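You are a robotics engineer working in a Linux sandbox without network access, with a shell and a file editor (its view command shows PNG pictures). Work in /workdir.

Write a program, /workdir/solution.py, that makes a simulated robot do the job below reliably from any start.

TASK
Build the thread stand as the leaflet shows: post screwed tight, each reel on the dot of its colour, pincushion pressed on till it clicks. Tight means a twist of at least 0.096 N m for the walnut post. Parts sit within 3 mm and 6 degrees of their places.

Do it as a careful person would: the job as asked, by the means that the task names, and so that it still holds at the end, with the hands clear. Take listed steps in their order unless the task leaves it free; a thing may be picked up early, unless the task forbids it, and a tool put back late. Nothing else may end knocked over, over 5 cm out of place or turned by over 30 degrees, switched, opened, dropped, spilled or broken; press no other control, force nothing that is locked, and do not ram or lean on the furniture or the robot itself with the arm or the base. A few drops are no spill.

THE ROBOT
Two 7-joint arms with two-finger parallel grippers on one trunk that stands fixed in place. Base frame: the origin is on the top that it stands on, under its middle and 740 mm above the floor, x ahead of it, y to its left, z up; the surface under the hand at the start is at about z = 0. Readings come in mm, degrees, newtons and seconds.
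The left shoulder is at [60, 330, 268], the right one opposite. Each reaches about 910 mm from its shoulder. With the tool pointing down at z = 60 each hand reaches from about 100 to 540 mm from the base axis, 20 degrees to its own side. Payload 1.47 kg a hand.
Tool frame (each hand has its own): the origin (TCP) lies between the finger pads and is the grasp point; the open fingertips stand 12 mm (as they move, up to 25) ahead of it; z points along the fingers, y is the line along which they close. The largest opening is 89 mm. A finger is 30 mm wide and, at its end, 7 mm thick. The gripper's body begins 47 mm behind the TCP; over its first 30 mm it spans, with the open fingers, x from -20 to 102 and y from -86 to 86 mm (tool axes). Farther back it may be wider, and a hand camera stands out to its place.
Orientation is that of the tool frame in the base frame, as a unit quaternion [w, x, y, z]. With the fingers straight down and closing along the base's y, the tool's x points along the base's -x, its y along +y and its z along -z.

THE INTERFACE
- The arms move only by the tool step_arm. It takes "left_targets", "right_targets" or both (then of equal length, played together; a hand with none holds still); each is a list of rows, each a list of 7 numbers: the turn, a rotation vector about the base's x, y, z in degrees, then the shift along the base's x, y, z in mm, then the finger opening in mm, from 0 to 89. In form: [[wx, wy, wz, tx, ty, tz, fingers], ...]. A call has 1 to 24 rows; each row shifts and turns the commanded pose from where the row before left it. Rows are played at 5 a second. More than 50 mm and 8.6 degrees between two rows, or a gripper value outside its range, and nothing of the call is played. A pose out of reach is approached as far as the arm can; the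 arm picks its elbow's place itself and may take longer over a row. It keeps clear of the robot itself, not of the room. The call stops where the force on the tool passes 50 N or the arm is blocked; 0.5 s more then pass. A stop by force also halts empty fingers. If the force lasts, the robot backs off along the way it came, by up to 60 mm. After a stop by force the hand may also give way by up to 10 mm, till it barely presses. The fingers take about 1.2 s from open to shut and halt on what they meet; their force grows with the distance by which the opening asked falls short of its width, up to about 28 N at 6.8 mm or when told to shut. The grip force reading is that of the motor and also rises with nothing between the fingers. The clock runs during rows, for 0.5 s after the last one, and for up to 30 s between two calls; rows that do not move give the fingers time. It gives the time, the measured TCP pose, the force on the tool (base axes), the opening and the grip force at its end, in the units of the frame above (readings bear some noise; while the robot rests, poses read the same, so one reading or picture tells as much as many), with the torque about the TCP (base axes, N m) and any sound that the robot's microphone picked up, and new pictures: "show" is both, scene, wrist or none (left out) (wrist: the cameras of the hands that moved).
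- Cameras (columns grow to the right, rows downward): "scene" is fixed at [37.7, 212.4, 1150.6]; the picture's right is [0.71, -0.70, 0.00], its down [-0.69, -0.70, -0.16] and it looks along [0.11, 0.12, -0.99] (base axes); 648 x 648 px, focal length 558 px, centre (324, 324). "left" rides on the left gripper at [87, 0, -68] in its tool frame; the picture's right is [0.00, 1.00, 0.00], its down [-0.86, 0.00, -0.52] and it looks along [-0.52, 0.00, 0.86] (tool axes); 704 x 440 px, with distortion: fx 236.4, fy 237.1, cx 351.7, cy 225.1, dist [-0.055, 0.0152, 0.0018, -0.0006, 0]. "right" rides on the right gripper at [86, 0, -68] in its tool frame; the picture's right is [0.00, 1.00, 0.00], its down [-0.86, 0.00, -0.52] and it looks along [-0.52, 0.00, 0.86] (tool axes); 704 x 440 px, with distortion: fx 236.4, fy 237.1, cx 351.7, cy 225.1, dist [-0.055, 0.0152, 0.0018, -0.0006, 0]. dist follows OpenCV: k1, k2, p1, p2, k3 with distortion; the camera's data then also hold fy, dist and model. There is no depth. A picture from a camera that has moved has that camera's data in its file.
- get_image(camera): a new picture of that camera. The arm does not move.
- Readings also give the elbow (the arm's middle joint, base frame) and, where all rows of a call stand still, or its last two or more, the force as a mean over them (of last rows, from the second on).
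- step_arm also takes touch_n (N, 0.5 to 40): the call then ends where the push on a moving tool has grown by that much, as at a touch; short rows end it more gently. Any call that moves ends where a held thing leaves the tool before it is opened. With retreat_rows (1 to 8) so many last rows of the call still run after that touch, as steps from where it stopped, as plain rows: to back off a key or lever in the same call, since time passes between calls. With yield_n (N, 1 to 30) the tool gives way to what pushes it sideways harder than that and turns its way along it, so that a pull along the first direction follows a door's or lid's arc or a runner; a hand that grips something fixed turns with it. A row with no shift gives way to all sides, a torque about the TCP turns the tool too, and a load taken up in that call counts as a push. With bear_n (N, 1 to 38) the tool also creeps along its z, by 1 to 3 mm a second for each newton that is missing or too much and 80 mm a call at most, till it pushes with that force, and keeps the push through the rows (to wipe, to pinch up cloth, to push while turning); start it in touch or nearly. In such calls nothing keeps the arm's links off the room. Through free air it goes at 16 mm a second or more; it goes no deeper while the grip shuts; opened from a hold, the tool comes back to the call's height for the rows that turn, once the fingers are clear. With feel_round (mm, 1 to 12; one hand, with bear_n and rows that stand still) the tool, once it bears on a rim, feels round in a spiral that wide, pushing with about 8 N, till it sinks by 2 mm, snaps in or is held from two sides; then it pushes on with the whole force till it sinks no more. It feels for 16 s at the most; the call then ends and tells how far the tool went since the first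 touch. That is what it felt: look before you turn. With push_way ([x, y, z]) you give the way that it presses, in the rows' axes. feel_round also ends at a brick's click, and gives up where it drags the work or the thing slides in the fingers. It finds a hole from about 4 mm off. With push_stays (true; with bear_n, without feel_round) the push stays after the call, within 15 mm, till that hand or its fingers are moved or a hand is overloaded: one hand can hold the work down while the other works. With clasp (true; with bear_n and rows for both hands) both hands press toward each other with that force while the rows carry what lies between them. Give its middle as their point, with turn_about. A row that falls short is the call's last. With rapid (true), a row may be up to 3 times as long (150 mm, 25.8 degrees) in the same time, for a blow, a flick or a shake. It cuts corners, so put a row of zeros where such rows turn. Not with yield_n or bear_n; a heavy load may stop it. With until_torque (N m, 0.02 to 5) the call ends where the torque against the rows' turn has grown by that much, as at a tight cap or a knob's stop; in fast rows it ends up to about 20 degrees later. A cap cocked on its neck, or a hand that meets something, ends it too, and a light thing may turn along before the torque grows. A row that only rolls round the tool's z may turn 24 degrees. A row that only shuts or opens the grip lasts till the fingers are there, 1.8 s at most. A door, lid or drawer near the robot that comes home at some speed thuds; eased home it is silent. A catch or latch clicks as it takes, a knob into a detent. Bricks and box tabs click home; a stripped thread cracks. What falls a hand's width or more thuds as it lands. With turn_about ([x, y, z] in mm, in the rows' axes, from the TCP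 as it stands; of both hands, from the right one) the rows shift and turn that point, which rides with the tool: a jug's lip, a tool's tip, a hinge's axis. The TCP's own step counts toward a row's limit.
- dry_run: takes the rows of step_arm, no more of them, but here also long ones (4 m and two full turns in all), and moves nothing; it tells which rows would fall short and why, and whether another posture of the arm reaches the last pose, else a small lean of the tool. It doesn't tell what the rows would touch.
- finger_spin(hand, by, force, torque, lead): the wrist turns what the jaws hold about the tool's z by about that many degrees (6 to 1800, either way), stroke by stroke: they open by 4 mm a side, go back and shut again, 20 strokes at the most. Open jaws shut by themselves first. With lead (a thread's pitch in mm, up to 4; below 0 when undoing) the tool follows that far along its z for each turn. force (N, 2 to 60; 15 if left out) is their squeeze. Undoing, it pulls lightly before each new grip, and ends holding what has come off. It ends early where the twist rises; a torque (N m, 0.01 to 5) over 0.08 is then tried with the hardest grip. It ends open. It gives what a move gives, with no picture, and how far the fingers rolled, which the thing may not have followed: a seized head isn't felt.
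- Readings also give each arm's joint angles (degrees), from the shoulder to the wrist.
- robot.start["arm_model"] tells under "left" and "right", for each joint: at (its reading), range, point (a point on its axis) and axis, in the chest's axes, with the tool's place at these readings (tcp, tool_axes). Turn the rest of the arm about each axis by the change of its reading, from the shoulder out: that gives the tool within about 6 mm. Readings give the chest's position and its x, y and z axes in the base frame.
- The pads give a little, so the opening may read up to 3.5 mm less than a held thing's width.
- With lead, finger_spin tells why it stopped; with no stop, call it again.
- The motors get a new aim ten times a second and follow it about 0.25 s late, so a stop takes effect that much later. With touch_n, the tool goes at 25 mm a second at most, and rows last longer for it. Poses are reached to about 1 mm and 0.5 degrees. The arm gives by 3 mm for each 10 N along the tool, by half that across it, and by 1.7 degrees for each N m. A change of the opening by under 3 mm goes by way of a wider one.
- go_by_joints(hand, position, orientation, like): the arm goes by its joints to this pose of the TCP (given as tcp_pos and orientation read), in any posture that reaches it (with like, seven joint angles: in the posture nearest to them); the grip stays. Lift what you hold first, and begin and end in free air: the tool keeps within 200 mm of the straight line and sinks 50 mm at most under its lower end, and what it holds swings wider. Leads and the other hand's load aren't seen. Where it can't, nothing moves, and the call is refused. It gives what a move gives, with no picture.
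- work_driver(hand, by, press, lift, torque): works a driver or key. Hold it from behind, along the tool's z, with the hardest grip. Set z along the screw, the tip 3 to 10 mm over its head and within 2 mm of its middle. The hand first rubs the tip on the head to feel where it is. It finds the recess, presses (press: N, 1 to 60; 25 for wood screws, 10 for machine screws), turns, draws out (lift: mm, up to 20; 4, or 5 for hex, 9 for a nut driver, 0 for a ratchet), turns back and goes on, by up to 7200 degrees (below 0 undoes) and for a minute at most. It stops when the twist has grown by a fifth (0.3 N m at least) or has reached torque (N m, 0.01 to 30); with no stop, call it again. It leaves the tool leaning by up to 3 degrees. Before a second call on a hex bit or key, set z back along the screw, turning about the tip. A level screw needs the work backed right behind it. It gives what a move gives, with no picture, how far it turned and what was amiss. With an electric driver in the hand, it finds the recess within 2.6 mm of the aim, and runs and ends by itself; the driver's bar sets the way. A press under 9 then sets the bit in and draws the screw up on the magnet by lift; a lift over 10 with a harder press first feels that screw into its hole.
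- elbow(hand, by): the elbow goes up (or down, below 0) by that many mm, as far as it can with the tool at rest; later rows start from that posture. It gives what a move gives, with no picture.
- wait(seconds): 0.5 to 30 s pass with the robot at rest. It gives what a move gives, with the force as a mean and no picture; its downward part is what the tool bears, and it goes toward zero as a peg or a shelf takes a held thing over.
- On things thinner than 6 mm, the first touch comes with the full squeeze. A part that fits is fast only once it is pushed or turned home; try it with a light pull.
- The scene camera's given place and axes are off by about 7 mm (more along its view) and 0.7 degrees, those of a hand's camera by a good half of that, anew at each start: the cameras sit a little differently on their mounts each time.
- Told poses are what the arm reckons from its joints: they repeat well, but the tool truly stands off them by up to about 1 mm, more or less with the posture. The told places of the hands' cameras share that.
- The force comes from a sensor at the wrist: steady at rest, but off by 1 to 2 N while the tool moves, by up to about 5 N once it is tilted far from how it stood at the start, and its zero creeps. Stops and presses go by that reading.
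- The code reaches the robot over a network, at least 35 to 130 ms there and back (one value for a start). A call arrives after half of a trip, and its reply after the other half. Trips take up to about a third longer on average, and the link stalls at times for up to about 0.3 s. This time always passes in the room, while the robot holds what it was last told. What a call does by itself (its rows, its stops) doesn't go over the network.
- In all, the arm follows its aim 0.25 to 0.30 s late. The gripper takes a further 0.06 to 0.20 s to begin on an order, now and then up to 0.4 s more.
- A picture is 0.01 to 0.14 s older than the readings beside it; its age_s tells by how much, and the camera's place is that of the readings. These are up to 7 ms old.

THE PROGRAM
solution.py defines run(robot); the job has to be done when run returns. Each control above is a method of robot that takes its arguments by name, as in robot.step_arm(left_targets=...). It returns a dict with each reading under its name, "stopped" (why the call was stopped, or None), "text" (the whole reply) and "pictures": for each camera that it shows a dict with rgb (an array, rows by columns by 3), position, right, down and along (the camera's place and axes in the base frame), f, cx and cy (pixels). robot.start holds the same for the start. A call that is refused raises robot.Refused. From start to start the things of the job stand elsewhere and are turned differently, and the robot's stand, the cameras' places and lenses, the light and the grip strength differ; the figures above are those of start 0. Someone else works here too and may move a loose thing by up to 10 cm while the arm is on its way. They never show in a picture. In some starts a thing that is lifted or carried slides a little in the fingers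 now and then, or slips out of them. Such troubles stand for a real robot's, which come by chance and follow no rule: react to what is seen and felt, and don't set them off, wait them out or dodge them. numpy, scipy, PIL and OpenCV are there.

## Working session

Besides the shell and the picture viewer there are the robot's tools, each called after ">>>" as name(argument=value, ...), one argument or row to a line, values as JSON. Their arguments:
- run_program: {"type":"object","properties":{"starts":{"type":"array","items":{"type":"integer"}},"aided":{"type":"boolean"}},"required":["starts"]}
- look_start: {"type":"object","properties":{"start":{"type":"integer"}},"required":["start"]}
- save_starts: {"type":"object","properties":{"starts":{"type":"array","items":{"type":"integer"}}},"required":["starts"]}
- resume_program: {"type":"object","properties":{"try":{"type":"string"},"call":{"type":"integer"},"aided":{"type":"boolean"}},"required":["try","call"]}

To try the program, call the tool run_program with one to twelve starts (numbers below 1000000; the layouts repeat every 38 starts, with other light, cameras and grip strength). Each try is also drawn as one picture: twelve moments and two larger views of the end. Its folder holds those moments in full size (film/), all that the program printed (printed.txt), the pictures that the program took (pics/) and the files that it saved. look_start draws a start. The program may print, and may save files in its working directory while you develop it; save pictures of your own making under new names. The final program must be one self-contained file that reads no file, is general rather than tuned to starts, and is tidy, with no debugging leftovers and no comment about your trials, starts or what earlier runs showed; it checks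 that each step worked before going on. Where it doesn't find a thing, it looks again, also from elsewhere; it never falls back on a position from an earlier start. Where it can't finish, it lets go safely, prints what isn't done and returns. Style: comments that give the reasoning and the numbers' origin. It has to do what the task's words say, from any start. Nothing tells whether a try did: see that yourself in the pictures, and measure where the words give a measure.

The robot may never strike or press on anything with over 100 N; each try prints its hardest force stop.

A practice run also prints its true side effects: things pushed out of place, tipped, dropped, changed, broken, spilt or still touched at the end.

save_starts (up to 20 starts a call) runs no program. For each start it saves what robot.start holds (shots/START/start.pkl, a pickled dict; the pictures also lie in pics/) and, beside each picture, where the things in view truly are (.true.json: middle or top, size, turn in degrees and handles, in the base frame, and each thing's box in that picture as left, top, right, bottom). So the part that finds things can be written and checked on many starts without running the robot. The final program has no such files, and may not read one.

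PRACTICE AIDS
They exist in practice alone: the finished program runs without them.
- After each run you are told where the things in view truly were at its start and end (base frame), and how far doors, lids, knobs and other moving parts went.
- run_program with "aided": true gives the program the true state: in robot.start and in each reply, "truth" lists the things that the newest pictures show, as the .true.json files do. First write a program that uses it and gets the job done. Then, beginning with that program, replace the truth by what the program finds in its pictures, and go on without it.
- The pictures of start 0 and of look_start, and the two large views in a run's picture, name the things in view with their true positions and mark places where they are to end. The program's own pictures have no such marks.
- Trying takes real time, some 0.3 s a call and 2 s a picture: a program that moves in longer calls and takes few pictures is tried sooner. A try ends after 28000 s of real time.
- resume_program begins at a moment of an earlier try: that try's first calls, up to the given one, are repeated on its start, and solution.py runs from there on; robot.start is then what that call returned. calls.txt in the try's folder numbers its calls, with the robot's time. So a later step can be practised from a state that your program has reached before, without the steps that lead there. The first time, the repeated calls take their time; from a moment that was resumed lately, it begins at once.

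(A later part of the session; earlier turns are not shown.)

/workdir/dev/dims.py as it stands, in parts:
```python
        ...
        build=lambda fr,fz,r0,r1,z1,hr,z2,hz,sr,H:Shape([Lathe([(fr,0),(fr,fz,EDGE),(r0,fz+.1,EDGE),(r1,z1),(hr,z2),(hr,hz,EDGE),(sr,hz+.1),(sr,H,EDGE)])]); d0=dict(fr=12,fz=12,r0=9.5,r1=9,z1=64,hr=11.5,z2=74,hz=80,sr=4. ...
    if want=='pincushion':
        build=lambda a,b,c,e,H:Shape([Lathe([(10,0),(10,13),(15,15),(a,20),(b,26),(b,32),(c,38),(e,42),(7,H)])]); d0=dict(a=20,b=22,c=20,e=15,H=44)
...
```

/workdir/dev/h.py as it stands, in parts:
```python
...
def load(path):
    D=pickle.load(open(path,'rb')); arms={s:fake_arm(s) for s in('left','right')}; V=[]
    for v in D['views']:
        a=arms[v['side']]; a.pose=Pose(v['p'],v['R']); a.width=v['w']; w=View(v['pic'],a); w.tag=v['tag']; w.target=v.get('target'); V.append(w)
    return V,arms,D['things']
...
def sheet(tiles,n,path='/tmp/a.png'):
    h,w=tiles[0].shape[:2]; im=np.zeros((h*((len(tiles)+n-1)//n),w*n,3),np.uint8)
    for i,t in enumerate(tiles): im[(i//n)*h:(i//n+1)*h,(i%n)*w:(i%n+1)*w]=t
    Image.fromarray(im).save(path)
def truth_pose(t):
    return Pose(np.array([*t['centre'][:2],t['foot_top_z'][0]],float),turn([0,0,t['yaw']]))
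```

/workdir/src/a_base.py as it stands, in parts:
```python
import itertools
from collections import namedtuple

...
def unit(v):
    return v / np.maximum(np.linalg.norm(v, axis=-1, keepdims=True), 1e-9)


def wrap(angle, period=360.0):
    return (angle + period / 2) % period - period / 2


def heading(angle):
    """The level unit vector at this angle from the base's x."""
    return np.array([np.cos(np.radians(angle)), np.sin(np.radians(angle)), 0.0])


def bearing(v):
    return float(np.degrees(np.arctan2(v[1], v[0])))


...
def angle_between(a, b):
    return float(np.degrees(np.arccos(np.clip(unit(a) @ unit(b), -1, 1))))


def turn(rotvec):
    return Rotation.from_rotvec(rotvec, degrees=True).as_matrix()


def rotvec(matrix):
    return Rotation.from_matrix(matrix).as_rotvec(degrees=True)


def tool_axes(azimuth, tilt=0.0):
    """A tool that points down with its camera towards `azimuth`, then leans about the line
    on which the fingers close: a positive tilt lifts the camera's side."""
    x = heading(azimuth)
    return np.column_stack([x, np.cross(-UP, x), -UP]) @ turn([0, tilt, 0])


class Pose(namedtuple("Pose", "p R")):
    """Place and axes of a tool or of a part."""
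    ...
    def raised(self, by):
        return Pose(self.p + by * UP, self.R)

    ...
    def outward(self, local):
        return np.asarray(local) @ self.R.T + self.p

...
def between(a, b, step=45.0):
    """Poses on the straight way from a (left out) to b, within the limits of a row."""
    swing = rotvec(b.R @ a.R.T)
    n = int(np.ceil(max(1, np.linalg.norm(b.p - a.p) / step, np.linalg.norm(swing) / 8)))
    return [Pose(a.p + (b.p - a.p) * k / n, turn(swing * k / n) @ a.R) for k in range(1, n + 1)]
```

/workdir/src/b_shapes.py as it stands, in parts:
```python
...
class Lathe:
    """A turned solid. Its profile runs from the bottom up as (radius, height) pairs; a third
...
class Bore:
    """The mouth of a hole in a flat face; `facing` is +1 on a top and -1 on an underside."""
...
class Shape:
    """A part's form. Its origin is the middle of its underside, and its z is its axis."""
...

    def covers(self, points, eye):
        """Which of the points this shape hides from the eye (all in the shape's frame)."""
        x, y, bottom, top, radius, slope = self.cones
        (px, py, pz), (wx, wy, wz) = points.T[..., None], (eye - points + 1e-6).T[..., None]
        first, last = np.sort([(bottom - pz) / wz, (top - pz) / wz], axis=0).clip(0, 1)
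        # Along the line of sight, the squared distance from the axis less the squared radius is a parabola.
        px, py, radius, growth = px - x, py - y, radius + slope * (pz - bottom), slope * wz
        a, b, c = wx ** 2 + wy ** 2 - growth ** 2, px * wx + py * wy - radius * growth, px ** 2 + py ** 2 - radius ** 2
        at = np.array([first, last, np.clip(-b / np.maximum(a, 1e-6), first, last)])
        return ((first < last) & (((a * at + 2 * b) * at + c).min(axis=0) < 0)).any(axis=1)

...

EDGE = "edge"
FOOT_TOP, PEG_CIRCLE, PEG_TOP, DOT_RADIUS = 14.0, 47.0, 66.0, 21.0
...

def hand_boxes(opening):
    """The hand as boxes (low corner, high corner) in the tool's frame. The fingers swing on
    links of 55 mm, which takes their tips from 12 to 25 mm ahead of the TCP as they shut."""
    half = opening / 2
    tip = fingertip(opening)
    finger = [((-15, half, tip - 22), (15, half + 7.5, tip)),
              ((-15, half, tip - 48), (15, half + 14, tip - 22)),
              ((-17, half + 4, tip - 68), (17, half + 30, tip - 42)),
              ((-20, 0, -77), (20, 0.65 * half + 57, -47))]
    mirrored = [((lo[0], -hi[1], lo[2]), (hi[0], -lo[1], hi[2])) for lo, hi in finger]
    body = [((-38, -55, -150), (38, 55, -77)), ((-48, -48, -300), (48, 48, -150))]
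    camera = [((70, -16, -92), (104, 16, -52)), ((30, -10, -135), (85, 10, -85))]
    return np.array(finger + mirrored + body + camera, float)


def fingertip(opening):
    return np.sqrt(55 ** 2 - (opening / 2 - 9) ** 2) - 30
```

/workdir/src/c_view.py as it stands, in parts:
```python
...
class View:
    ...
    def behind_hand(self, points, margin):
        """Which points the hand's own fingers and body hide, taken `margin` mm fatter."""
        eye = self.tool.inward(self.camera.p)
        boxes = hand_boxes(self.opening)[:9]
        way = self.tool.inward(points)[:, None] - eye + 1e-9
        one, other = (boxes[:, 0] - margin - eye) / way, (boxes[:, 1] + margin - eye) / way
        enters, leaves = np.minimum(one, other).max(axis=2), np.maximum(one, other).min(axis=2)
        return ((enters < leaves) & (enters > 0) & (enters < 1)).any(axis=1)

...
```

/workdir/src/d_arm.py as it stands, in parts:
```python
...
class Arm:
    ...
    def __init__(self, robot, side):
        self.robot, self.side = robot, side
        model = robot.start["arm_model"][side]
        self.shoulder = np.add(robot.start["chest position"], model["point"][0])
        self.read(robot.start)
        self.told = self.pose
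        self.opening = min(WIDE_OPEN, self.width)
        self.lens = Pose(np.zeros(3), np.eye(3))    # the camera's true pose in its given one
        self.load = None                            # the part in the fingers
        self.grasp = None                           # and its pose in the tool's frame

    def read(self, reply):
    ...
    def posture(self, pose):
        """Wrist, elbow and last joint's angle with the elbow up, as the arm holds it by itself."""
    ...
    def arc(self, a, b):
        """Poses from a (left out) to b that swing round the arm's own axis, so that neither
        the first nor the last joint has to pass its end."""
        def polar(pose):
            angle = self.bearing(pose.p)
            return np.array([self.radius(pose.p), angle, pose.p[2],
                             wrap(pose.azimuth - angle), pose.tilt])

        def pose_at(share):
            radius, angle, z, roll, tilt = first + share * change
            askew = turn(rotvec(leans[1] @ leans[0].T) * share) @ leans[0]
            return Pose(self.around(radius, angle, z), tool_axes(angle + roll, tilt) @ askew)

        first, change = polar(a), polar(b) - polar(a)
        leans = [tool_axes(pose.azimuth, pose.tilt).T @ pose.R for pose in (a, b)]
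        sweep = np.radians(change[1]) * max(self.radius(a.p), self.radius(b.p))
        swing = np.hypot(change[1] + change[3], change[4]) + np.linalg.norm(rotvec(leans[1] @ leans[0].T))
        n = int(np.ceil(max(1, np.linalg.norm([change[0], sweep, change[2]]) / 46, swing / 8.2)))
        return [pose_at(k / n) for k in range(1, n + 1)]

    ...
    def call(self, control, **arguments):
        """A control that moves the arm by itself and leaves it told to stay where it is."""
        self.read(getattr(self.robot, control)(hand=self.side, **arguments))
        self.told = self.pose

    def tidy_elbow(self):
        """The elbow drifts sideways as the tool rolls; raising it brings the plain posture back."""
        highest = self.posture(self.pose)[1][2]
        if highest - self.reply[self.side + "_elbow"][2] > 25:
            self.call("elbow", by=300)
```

View /tmp/b.png

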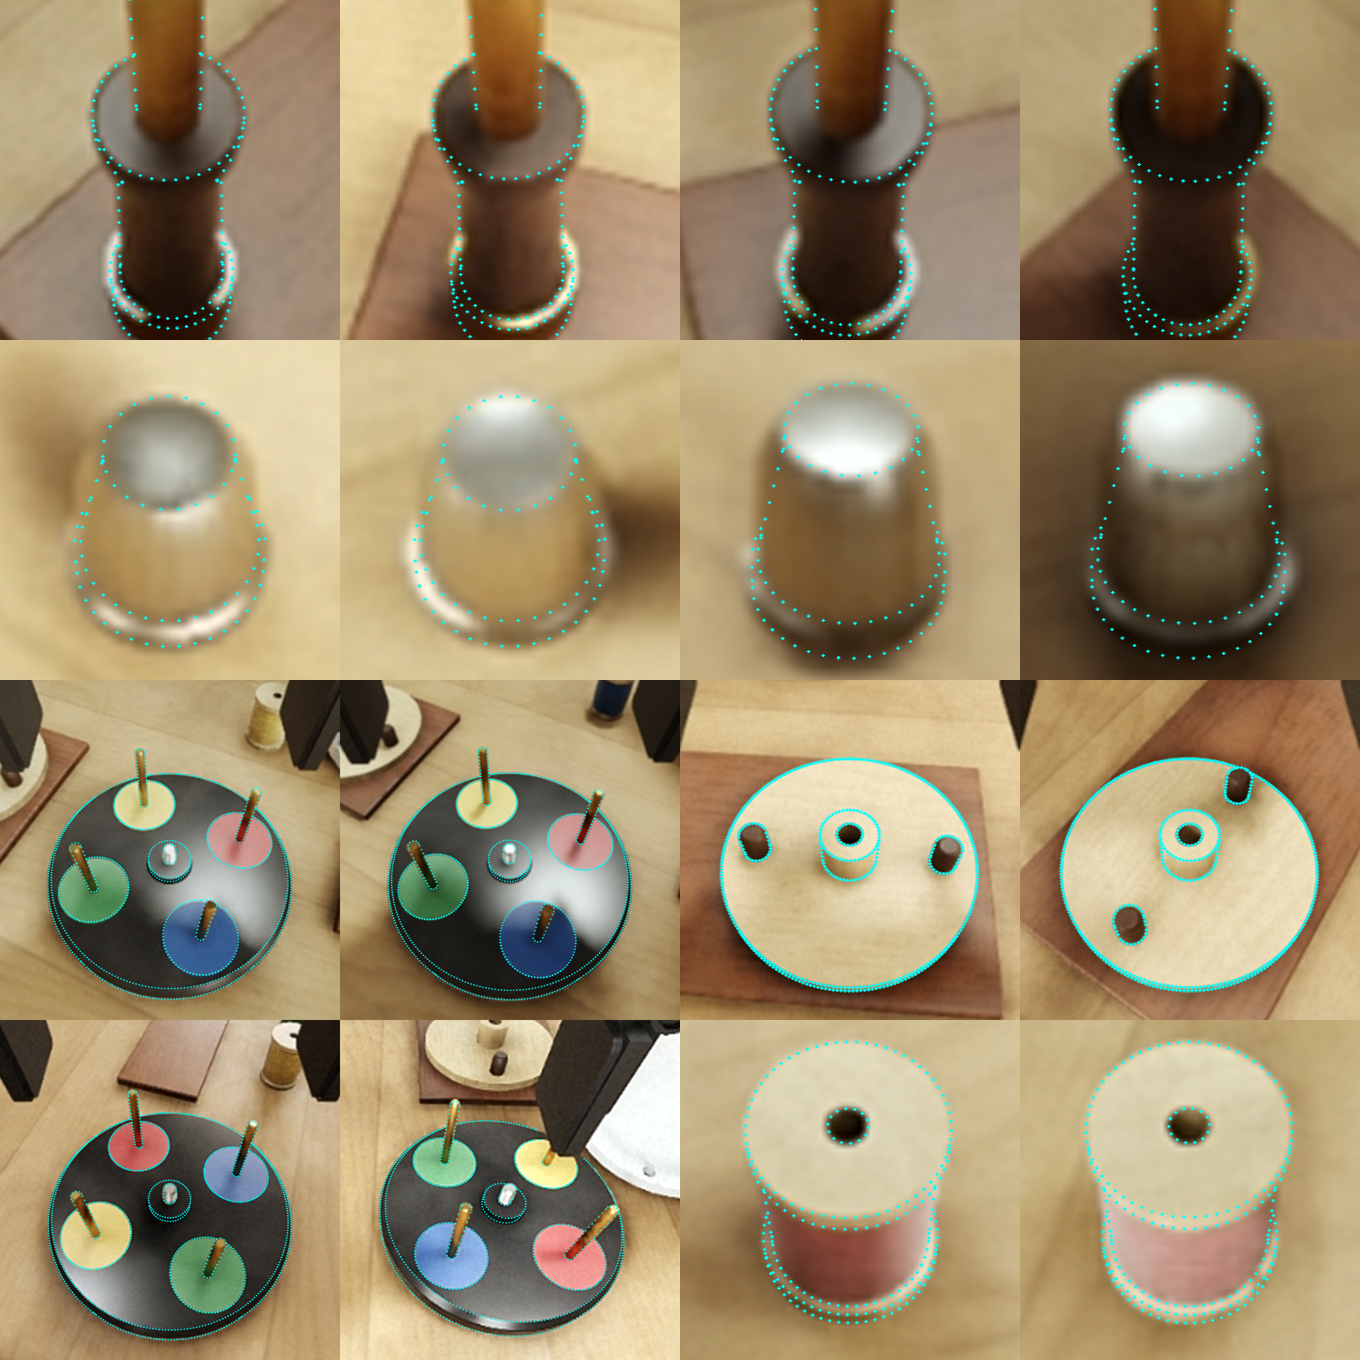

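```bash
cd /workdir && python - <<'EOF'
s=open('src/b_shapes.py').read()
a=s.index('EDGE = "edge"'); b=s.index('def hand_boxes')
s=s[:a]+'''# The parts' sizes in mm, as the hands' cameras measure them.
EDGE = "edge"
FOOT_TOP, BOSS_TOP, STUD_TOP, PEG_CIRCLE, PEG_TOP, DOT_RADIUS = 16.0, 21.5, 33.0, 48.2, 64.8, 20.75
SHOULDER, SPIGOT_TOP = 75.0, 112.0          # of the post, from its bottom
STUB_CIRCLE, TIER_TOP, STUB_TOP = 41.2, 7.0, 21.3
# The dots' bearings in the foot's frame, whose x runs from blue to green as in the leaflet's
# view from above. The thimbles stand on that x too.
DOTS = {"green": 45.0, "blue": 135.0, "red": 225.0, "yellow": 315.0}
PEGS = {colour: PEG_CIRCLE * heading(angle) for colour, angle in DOTS.items()}
STUBS = [STUB_CIRCLE * heading(0), STUB_CIRCLE * heading(180)]

FOOT = Shape([Lathe([(76, 0), (76, 11.4), (72.6, FOOT_TOP, EDGE)]),
              Lathe([(12.8, FOOT_TOP), (12.8, BOSS_TOP, EDGE)]), Lathe([(3.6, BOSS_TOP), (3.6, STUD_TOP)])]
             + [Lathe([(DOT_RADIUS, FOOT_TOP), (DOT_RADIUS, FOOT_TOP + 0.2, EDGE)], at[:2]) for at in PEGS.values()]
             + [Lathe([(2.6, FOOT_TOP), (2.6, PEG_TOP)], at[:2]) for at in PEGS.values()])
POST = Shape([Lathe([(11.9, 0), (11.9, 13, EDGE), (9.9, 13.1, EDGE), (8.3, 58.5), (11.4, 72), (11.4, SHOULDER, EDGE),
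                     (4.8, SHOULDER + 0.1), (4.8, SPIGOT_TOP, EDGE)])])
REEL = Shape([Lathe([(16.1, 0), (16.1, 4, EDGE), (14.5, 4.1, EDGE), (14.5, 37.9, EDGE), (16.1, 38, EDGE), (16.1, 42, EDGE)])],
             [Bore(3.2, 42, 1), Bore(3.2, 0, -1)])
TIER = Shape([Lathe([(56.3, 0), (56.3, TIER_TOP, EDGE)]), Lathe([(12, TIER_TOP, EDGE), (12, 25, EDGE)])]
             + [Lathe([(5.8, TIER_TOP, EDGE), (5.8, STUB_TOP - 2), (4.3, STUB_TOP)], at[:2]) for at in STUBS],
             [Bore(5.2, 25, 1)])
THIMBLE = Shape([Lathe([(9.5, 0), (9.5, 3.3), (8.7, 3.9, EDGE), (7.4, 18.5), (5.9, 21.5, EDGE)])], [Bore(6.8, 0, -1)])
CUSHION = Shape([Lathe([(10.5, 0), (10.5, 13), (15, 15), (20.4, 20), (22.1, 26), (22.1, 32), (20.1, 38), (15, 42), (7, 44)])])


'''+s[b:]
open('src/b_shapes.py','w').write(s)
EOF
cat > dev/lay.py <<'EOF'
from h import *
import json
def things(s):
    T={}
    for f in glob.glob(f'/workdir/shots/{s}/pics/*.true.json'):
        d=json.load(open(f)); d=d if isinstance(d,list) else d.get('things',d)
        for t in d: T[(t['name'],tuple(t['centre']))]=t
    return list(T.values())
if __name__=='__main__':
  tiles=[]
  for s in map(int,sys.argv[1:]):
    im=np.full((450,340,3),255,np.uint8); P=lambda p:(int(170-p[1]*.2),int(400-p[0]*.2))
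    im=np.full((330,453,3),255,np.uint8); P=lambda p:(int(226-p[1]*.28),int(290-p[0]*.28))
    for y in(330,-330): cv2.circle(im,P((60,y)),int(70*.28),(150,150,150),2)
    cv2.circle(im,P((0,0)),int(55*.28),(150,150,150),2)
    for t in things(s):
        c=np.array(t['centre']); sz=t['size']; R=turn([0,0,t['yaw']]); n=t['name'].split()[-1]
        col={'reel':(0,0,255),'thimble':(0,160,0),'post':(120,60,0),'pincushion':(255,0,0),'tier':(200,160,0),'foot':(0,0,0)}.get(n)
        if col: cv2.circle(im,P(c),max(2,int(sz[0]*.14)),col,-1 if t['tilt']<3 else 1)
        else:
            q=[P(c+R@[a*sz[0]/2,b*sz[1]/2,0]) for a,b in((1,1),(1,-1),(-1,-1),(-1,1))]; cv2.polylines(im,[np.int32(q)],True,(180,0,180),1); cv2.putText(im,n[:6],P(c),0,.35,(180,0,180))
        if n=='leaflet': print(s,t['centre'],t['size'],t['yaw'],t['tilt'],t['foot_top_z'])
    cv2.putText(im,str(s),(5,20),0,.6,(0,0,0)); im[0]=0; im[:,0]=0; tiles.append(im)
  sheet(tiles,3)
EOF
cd dev && python lay.py 0 1 3 16 5 14 2 4 15 22 35 36
```

```text
0 [613.0, 192.0, 133.0] [420.0, 193.0, 265.0] -88.0 0 [0.0, 265.0]Traceback (most recent call last):
  File "/workdir/dev/lay.py", line 17, in <module>
    c=np.array(t['centre']); sz=t['size']; R=turn([0,0,t['yaw']]); n=t['name'].split()[-1]
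                                ~^^^^^^^^
KeyError: 'size'
```

View /tmp/a.png

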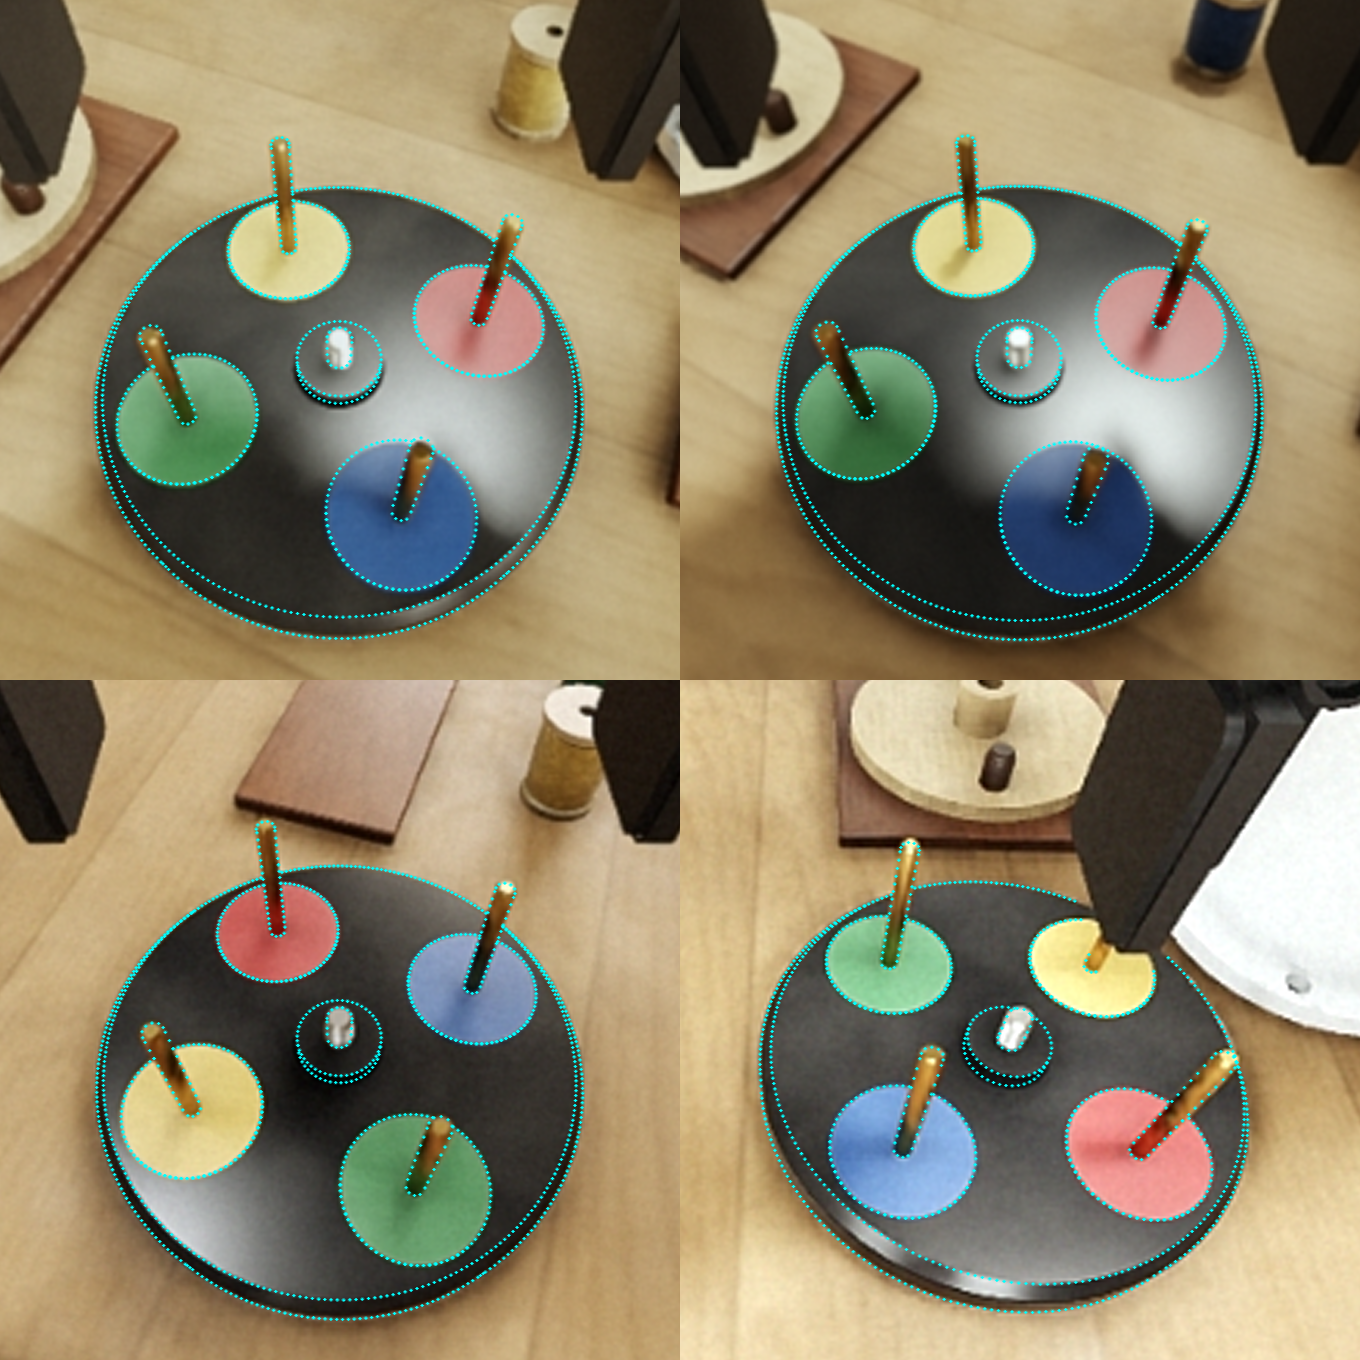

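```bash
cd /workdir/dev && sed -i "s/        for t in d: T\[/        for t in [t for t in d if 'size' in t]: T[/" lay.py && python lay.py 0 1 3 16 5 14 2 4 15 22 35 36
```

```text
0 [613.0, 192.0, 133.0] [420.0, 193.0, 265.0] -88.0 0 [0.0, 265.0]
1 [610.0, 244.0, 133.0] [420.0, 193.0, 265.0] -90.0 0 [0.0, 265.0]
3 [617.0, 284.0, 133.0] [420.0, 193.0, 265.0] -89.0 0 [0.0, 265.0]
16 [619.0, 193.0, 133.0] [420.0, 193.0, 265.0] -91.0 0 [0.0, 265.0]
5 [557.0, -214.0, 133.0] [420.0, 193.0, 265.0] -89.0 0 [0.0, 265.0]
14 [605.0, -252.0, 133.0] [420.0, 193.0, 265.0] -90.0 0 [0.0, 265.0]
2 [586.0, 305.0, 133.0] [420.0, 193.0, 265.0] 3.0 0 [0.0, 265.0]
4 [553.0, 309.0, 133.0] [420.0, 193.0, 265.0] 1.0 0 [0.0, 265.0]
15 [551.0, 262.0, 133.0] [420.0, 193.0, 265.0] 0.0 0 [0.0, 265.0]
22 [373.0, 308.0, 133.0] [420.0, 193.0, 265.0] -2.0 0 [0.0, 265.0]
35 [515.0, 312.0, 133.0] [420.0, 193.0, 265.0] 1.0 0 [0.0, 265.0]
36 [550.0, 257.0, 133.0] [420.0, 193.0, 265.0] -4.0 0 [0.0, 265.0]
```

View /tmp/a.png

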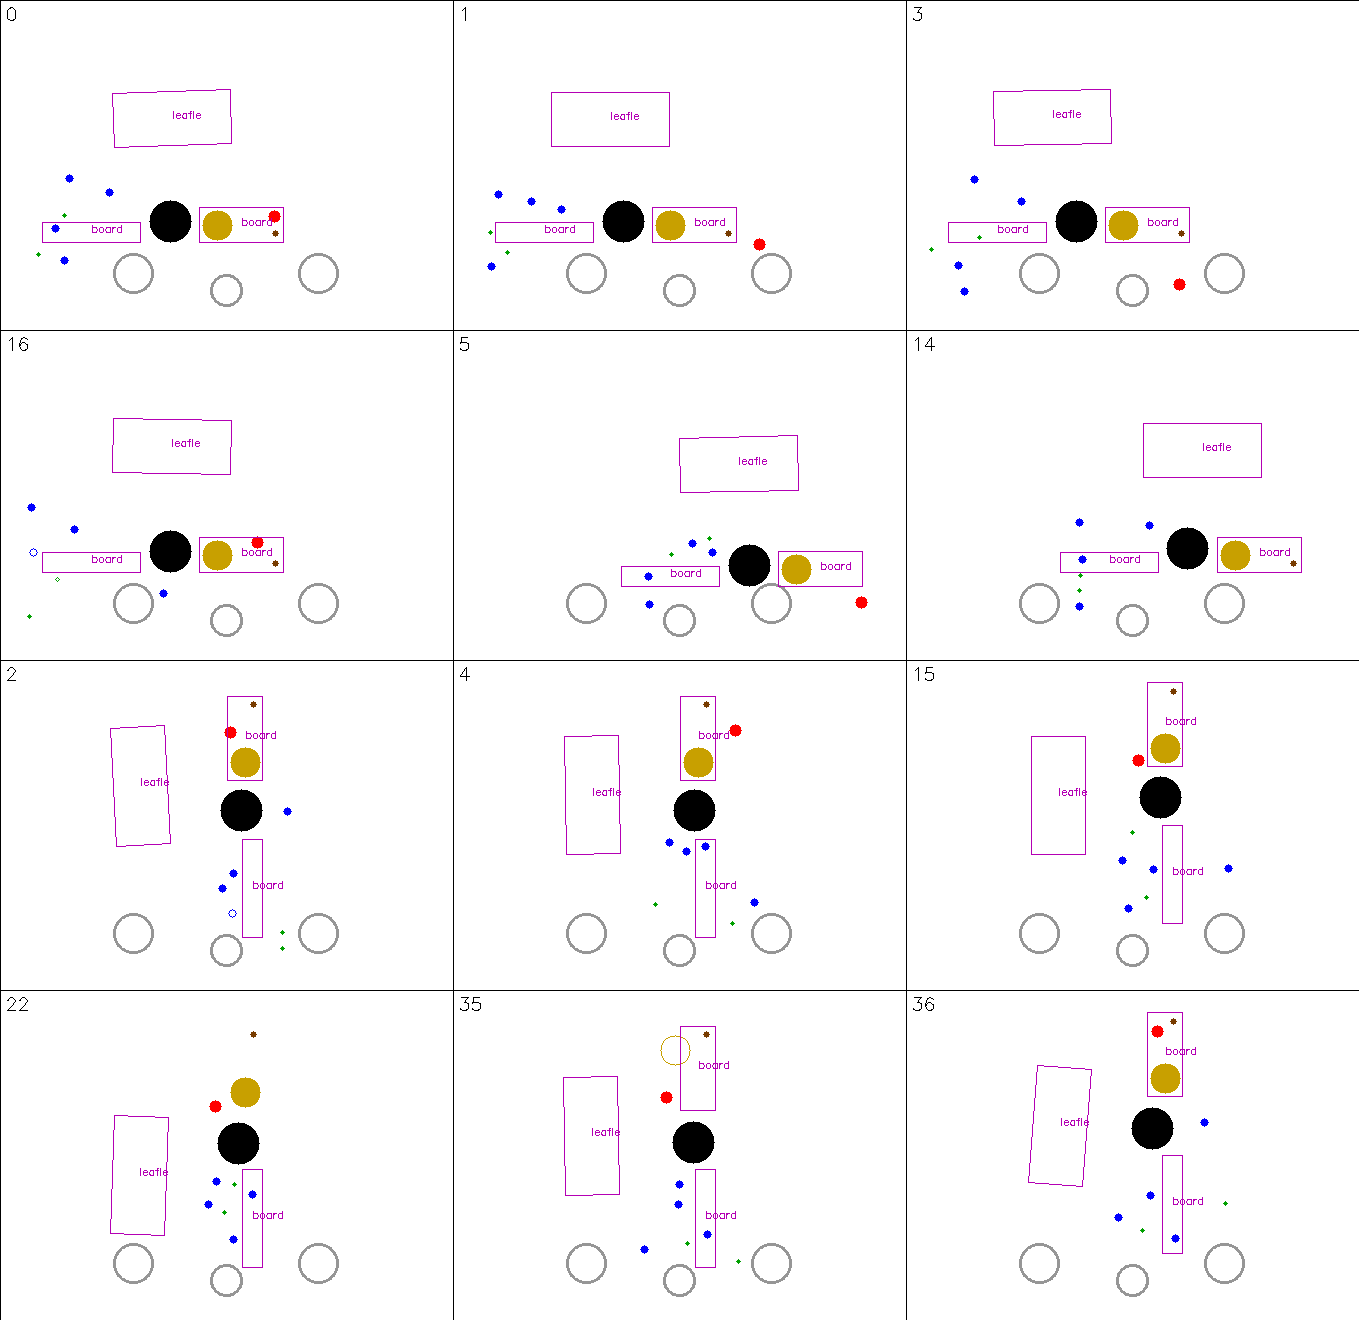

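```bash
cd /workdir/dev && cat > t3.py <<'EOF'
from h import *
L=pickle.load(open('/tmp/lens.pkl','rb'))
V,arms,things=load(f'/workdir/runs/007_start{sys.argv[1]}/data.pkl')
for side,a in arms.items(): x=L[int(sys.argv[1]),side]; a.lens=Pose(x[:3],turn(x[3:6]))
tiles=[]
for v in V:
    if v.tag=='survey':
        m=v.rgb.copy(); c,_=cv2.findContours(1-v.clear,cv2.RETR_LIST,cv2.CHAIN_APPROX_NONE); cv2.drawContours(m,c,-1,(0,255,0),1)
        tiles.append(cv2.resize(m[::-1,::-1],(528,330),interpolation=cv2.INTER_AREA)[::-1,::-1])
sheet(tiles,3)
EOF
python t3.py 16
```

```text
(no output)
```

View /tmp/a.png

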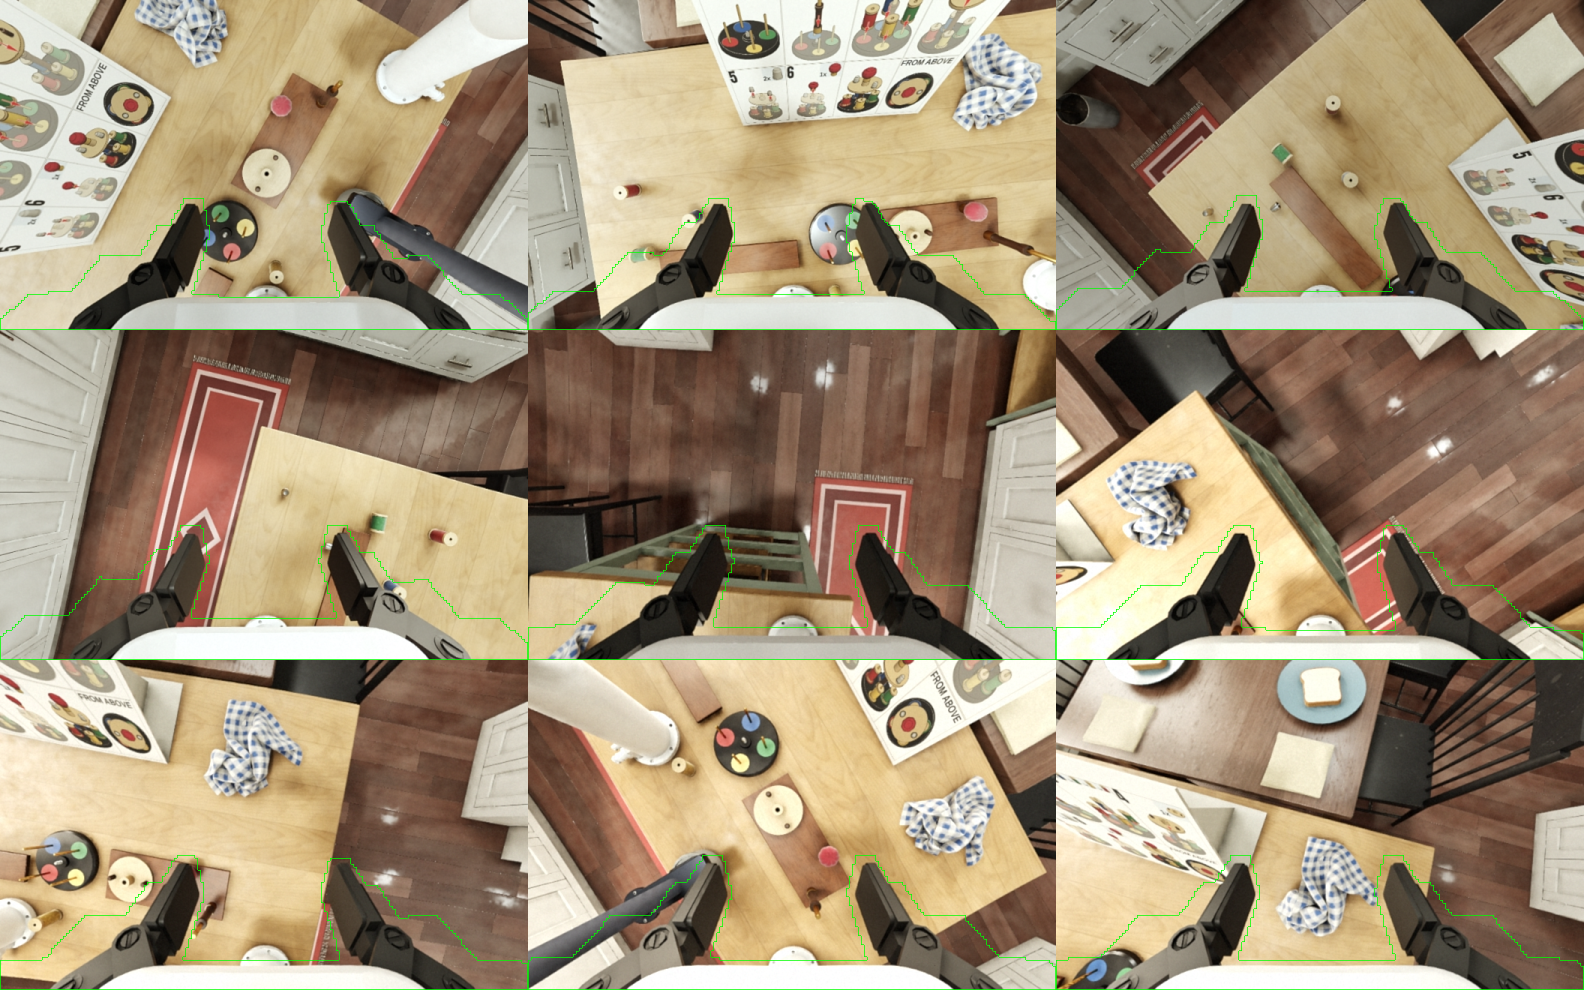

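```bash
cd /workdir
python - <<'EOF'
s=open('/workdir/src/b_shapes.py').read()
a=s.index('def hand_boxes')
s=s[:a]+'''def fingertip(opening):
    """The fingers swing on links of 55 mm, which takes their tips from 12 to 25 mm ahead of the TCP."""
    return np.sqrt(55 ** 2 - (opening / 2 - 9) ** 2) - 30


@functools.lru_cache
def hand_boxes(opening):
    """The hand as boxes (low corner, high corner) in the tool's frame: the fingers with their
    links, the body, and last the camera on its bracket."""
    half, tip = opening / 2, fingertip(opening)
    finger = [((-15, half, tip - 22), (15, half + 7.5, tip)),
              ((-15, half, tip - 48), (15, half + 14, tip - 22)),
              ((-17, half + 4, tip - 68), (17, half + 30, tip - 42)),
              ((-21, 0, -77), (21, 0.65 * half + 57, -47))]
    mirrored = [((lo[0], -hi[1], lo[2]), (hi[0], -lo[1], hi[2])) for lo, hi in finger]
    body = [((-38, -55, -150), (38, 55, -77)), ((-46, -46, -290), (46, 46, -150))]
    camera = [((20, -22, -135), (103, 22, -47))]
    return np.array(finger + mirrored + body + camera, float)


def hand_bottom(tool, opening):
    """The height of the hand's lowest corner."""
    return tool.p[2] + (hand_boxes(opening) * tool.R[2]).min(axis=1).sum(axis=1).min()
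'''
s=s.replace('''    def covers(self, points, eye):''','''    def middle(self, pose):
        return pose.outward([0, 0, self.height / 2])

    def bottom(self, pose):
        return pose.p[2] + (self.skin @ pose.R[2]).min()

    def resting(self, at, level, axes):
        """The pose with these axes in which its middle is over `at` and it rests on the level."""
        pose = Pose(np.r_[at[:2], 0] - axes[:, 2] * self.height / 2, axes)
        return pose.raised(level - self.bottom(pose))

    def covers(self, points, eye):''')
open('/workdir/src/b_shapes.py','w').write(s)
s=open('/workdir/src/a_base.py').read()
s=s.replace('import itertools\n','import functools\nimport itertools\n')
s=s.replace('''def tool_axes(''','''def swing(start, end):
    """The least turn that takes one direction into another."""
    return turn(unit(np.cross(start, end)) * angle_between(start, end))


@functools.lru_cache(maxsize=4096)
def tool_axes(''')
s=s.replace('''    swing = rotvec(b.R @ a.R.T)
    n = int(np.ceil(max(1, np.linalg.norm(b.p - a.p) / step, np.linalg.norm(swing) / 8)))
    return [Pose(a.p + (b.p - a.p) * k / n, turn(swing * k / n) @ a.R) for k in range(1, n + 1)]''','''    change = rotvec(b.R @ a.R.T)
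    n = int(np.ceil(max(1, np.linalg.norm(b.p - a.p) / step, np.linalg.norm(change) / 8)))
    return [Pose(a.p + (b.p - a.p) * k / n, turn(change * k / n) @ a.R) for k in range(1, n + 1)]''')
open('/workdir/src/a_base.py','w').write(s)
s=open('/workdir/src/c_view.py').read()
s=s.replace("boxes = hand_boxes(self.opening)[:9]","boxes = hand_boxes(round(self.opening))[:9]")
open('/workdir/src/c_view.py','w').write(s)
s=open('/workdir/src/d_arm.py').read()
s=s.replace('''        swing = np.hypot(change[1] + change[3], change[4]) + np.linalg.norm(rotvec(leans[1] @ leans[0].T))
        n = int(np.ceil(max(1, np.linalg.norm([change[0], sweep, change[2]]) / 46, swing / 8.2)))''','''        turning = np.hypot(change[1] + change[3], change[4]) + np.linalg.norm(rotvec(leans[1] @ leans[0].T))
        n = int(np.ceil(max(1, np.linalg.norm([change[0], sweep, change[2]]) / 46, turning / 8.2)))''')
a=s.index('    def tidy_elbow')
s=s[:a]+'''    def drifted(self):
        """The elbow drifts sideways as the tool rolls, till the arm's ranges are no longer as reckoned."""
        return abs(wrap(self.joints[0] * self.sense - self.bearing(self.posture(self.pose)[0]))) > 20

    def straighten(self):
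        """Brings back the plain posture, with the arm in one upright plane, and leaves the tool where it is."""
        angle, pose = self.bearing(self.pose.p), self.told
        plain = self.joints * [0, 1, 0, 1, 0, 1, 0]
        plain[[0, 6]] = self.sense * angle, -self.sense * wrap(pose.azimuth - angle)
        x, y, z, w = Rotation.from_matrix(pose.R).as_quat()
        self.call("go_by_joints", position=pose.p.tolist(), orientation=[w, x, y, z], like=plain.tolist())
'''
s=s.replace('''        self.read(robot.start)
        self.told''','''        self.sense = np.sign(model["axis"][0][2])   # whether its first joint counts up or down
        self.read(robot.start)
        self.told''')
open('/workdir/src/d_arm.py','w').write(s)
EOF
sed -n 1,57p dev/mini.py | head -30; python -c "
import pickle
d=pickle.load(open('/workdir/shots/0/start.pkl','rb')); print([k for k in d]); print(d['arm_model']['left'])
for s in range(38):
    d=pickle.load(open(f'/workdir/shots/{s}/start.pkl','rb'))
    if s%6==0: print(s,d['left_tcp_pos'],d['right_tcp_pos'],d['left_joint angles'],d['right_joint angles'])
"; grep -n "spin" runs/006_start0/calls.txt; tail -5 runs/006_start0/calls.txt
```

```text
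import numpy as np, pickle, cv2
from scipy.spatial.transform import Rotation as Rot
def q2R(q): return Rot.from_quat([q[1],q[2],q[3],q[0]]).as_matrix()
def R2q(R):
    x,y,z,w=Rot.from_matrix(R).as_quat(); return [float(w),float(x),float(y),float(z)]
def down(az=180., tilt=0.):
    a=np.radians(az); x=np.array([np.cos(a),np.sin(a),0]); z=np.array([0,0,-1.]); y=np.cross(z,x)
    return np.c_[x,y,z]@Rot.from_euler('y',tilt,degrees=True).as_matrix()
def wrap(a): return (a+180)%360-180
class A:
    def __init__(s,robot):
        s.r=robot; s.last=robot.start; s.g={h:min(88,robot.start[h+'_gripper_width']) for h in('left','right')}; s.log=[]
        s.cmd={h:s.pose(h) for h in s.g}
    def pose(s,h): return np.array(s.last[h+'_tcp_pos']),q2R(s.last[h+'_orientation'])
    def rep(s,h,tag=''):
        l=s.last; extra={k:v for k,v in l.items() if not k.startswith(('left','right','chest')) and k not in('text','truth','pictures','t','stopped')}
        print(tag,h,'t',l['t'],l[h+'_tcp_pos'],'F',l[h+'_ft_force'],'M',l[h+'_moment'],'w',l[h+'_gripper_width'],l[h+'_grasp_force'],'J',[int(x) for x in l[h+'_joint angles']],l['stopped'] or '',extra or '')
    def sync(s,h): s.cmd[h]=s.pose(h)
    def play(s,h,poses,**kw):
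        rows=[]; p0,R0=s.cmd[h]
        for p,R in poses:
            rows.append([*map(float,Rot.from_matrix(R@R0.T).as_rotvec(degrees=True)),*map(float,p-p0),float(s.g[h])]); p0,R0=p,R
        s.cmd[h]=(p0,R0)
        while rows:
            s.last=s.r.step_arm(**{h+'_targets':rows[:24]},**kw); rows=rows[24:]
            if s.last['stopped']: break
        if s.last['stopped'] or np.linalg.norm(s.pose(h)[0]-p0)>3: s.sync(h)
        s.rep(h)
    def move(s,h,p,R=None,g=None,step=40,**kw):
        p0,R0=s.cmd[h]; p=np.array(p,float)
['stopped', 'text', 't', 'left_tcp_pos', 'left_orientation', 'left_ft_force', 'left_moment', 'left_gripper_width', 'left_grasp_force', 'left_joint angles', 'left_elbow', 'right_tcp_pos', 'right_orientation', 'right_ft_force', 'right_moment', 'right_gripper_width', 'right_grasp_force', 'right_joint angles', 'right_elbow', 'chest position', 'chest axes', 'pictures', 'arm_model']
{'at': [-54.2, -36.58, 18.71, 126.89, 11.05, 88.37, 140.77], 'range': [[-175.0, 175.0], [-116.0, 118.0], [-175.0, 175.0], [-3.0, 181.0], [-175.0, 175.0], [-95.0, 178.0], [-175.0, 175.0]], 'point': [[60.0, 330.0, 0.0], [60.0, 330.0, 0.0], [-42.1, 188.4, 235.3], [-5.1, 210.9, 265.0], [270.9, 417.9, 330.5], [270.9, 417.9, 330.5], [329.5, 465.9, 233.4]], 'axis': [[0.0, 0.0, -1.0], [-0.8111, 0.5849, 0.0], [0.3486, 0.4834, -0.803], [-0.6176, 0.7629, 0.1911], [-0.7731, -0.6335, 0.0305], [-0.6338, 0.7735, -0.0004], [0.0014, 0.0017, 1.0]], 'slides': [False, False, False, False, False, False, False], 'tcp': [329.3, 465.7, 83.6], 'tool_axes': [[-1.0, -0.0017, 0.0014], [-0.0017, 1.0, -0.0017], [-0.0014, -0.0017, -1.0]]}
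0 [329.4, 465.5, 351.6] [463.5, 6.3, 341.4] [-54.2, -36.6, 18.7, 126.9, 11.0, 88.4, 140.8] [30.6, 9.5, 10.4, 86.9, -1.7, 83.6, -139.0]
6 [186.0, 710.3, 314.2] [390.6, 30.4, 277.7] [-69.6, -15.3, -1.8, 118.6, -0.5, 76.7, 108.8] [43.1, 2.1, 4.4, 106.4, -0.1, 71.5, -132.4]
12 [68.9, 730.2, 317.3] [463.0, 9.7, 343.8] [-86.0, -15.3, -2.4, 118.1, -0.6, 77.2, 91.8] [30.6, 10.2, 10.8, 85.7, -1.9, 84.3, -138.5]
18 [380.0, 516.2, 336.1] [384.9, 72.7, 350.4] [-44.7, -21.6, 11.8, 120.0, 4.2, 81.2, 145.5] [47.4, 8.2, 4.2, 87.0, -0.6, 84.9, -128.5]
24 [68.2, 730.5, 344.0] [461.9, 28.3, 339.9] [-83.8, -15.1, -4.3, 113.5, -1.1, 81.5, 92.2] [34.6, 12.5, 8.4, 83.1, -1.8, 84.5, -137.0]
30 [67.8, 730.9, 317.5] [462.6, 20.8, 294.9] [-86.2, -15.3, -2.4, 118.1, -0.6, 77.1, 91.8] [33.8, 11.0, 8.2, 92.5, -1.6, 76.5, -137.8]
36 [381.5, 89.4, 296.2] [665.2, -330.2, 216.5] [47.3, -15.2, -9.3, 121.2, -2.5, 73.8, -140.9] [-43.3, 45.2, 66.5, 80.1, -41.2, 80.9, -157.1]
82:82 102.9 s finger_spin
84:84 160.7 s finger_spin
84 160.7 s finger_spin
85 160.8 s get_image
86 162.4 s step_arm
87 163.6 s step_arm
88 163.7 s get_image
```

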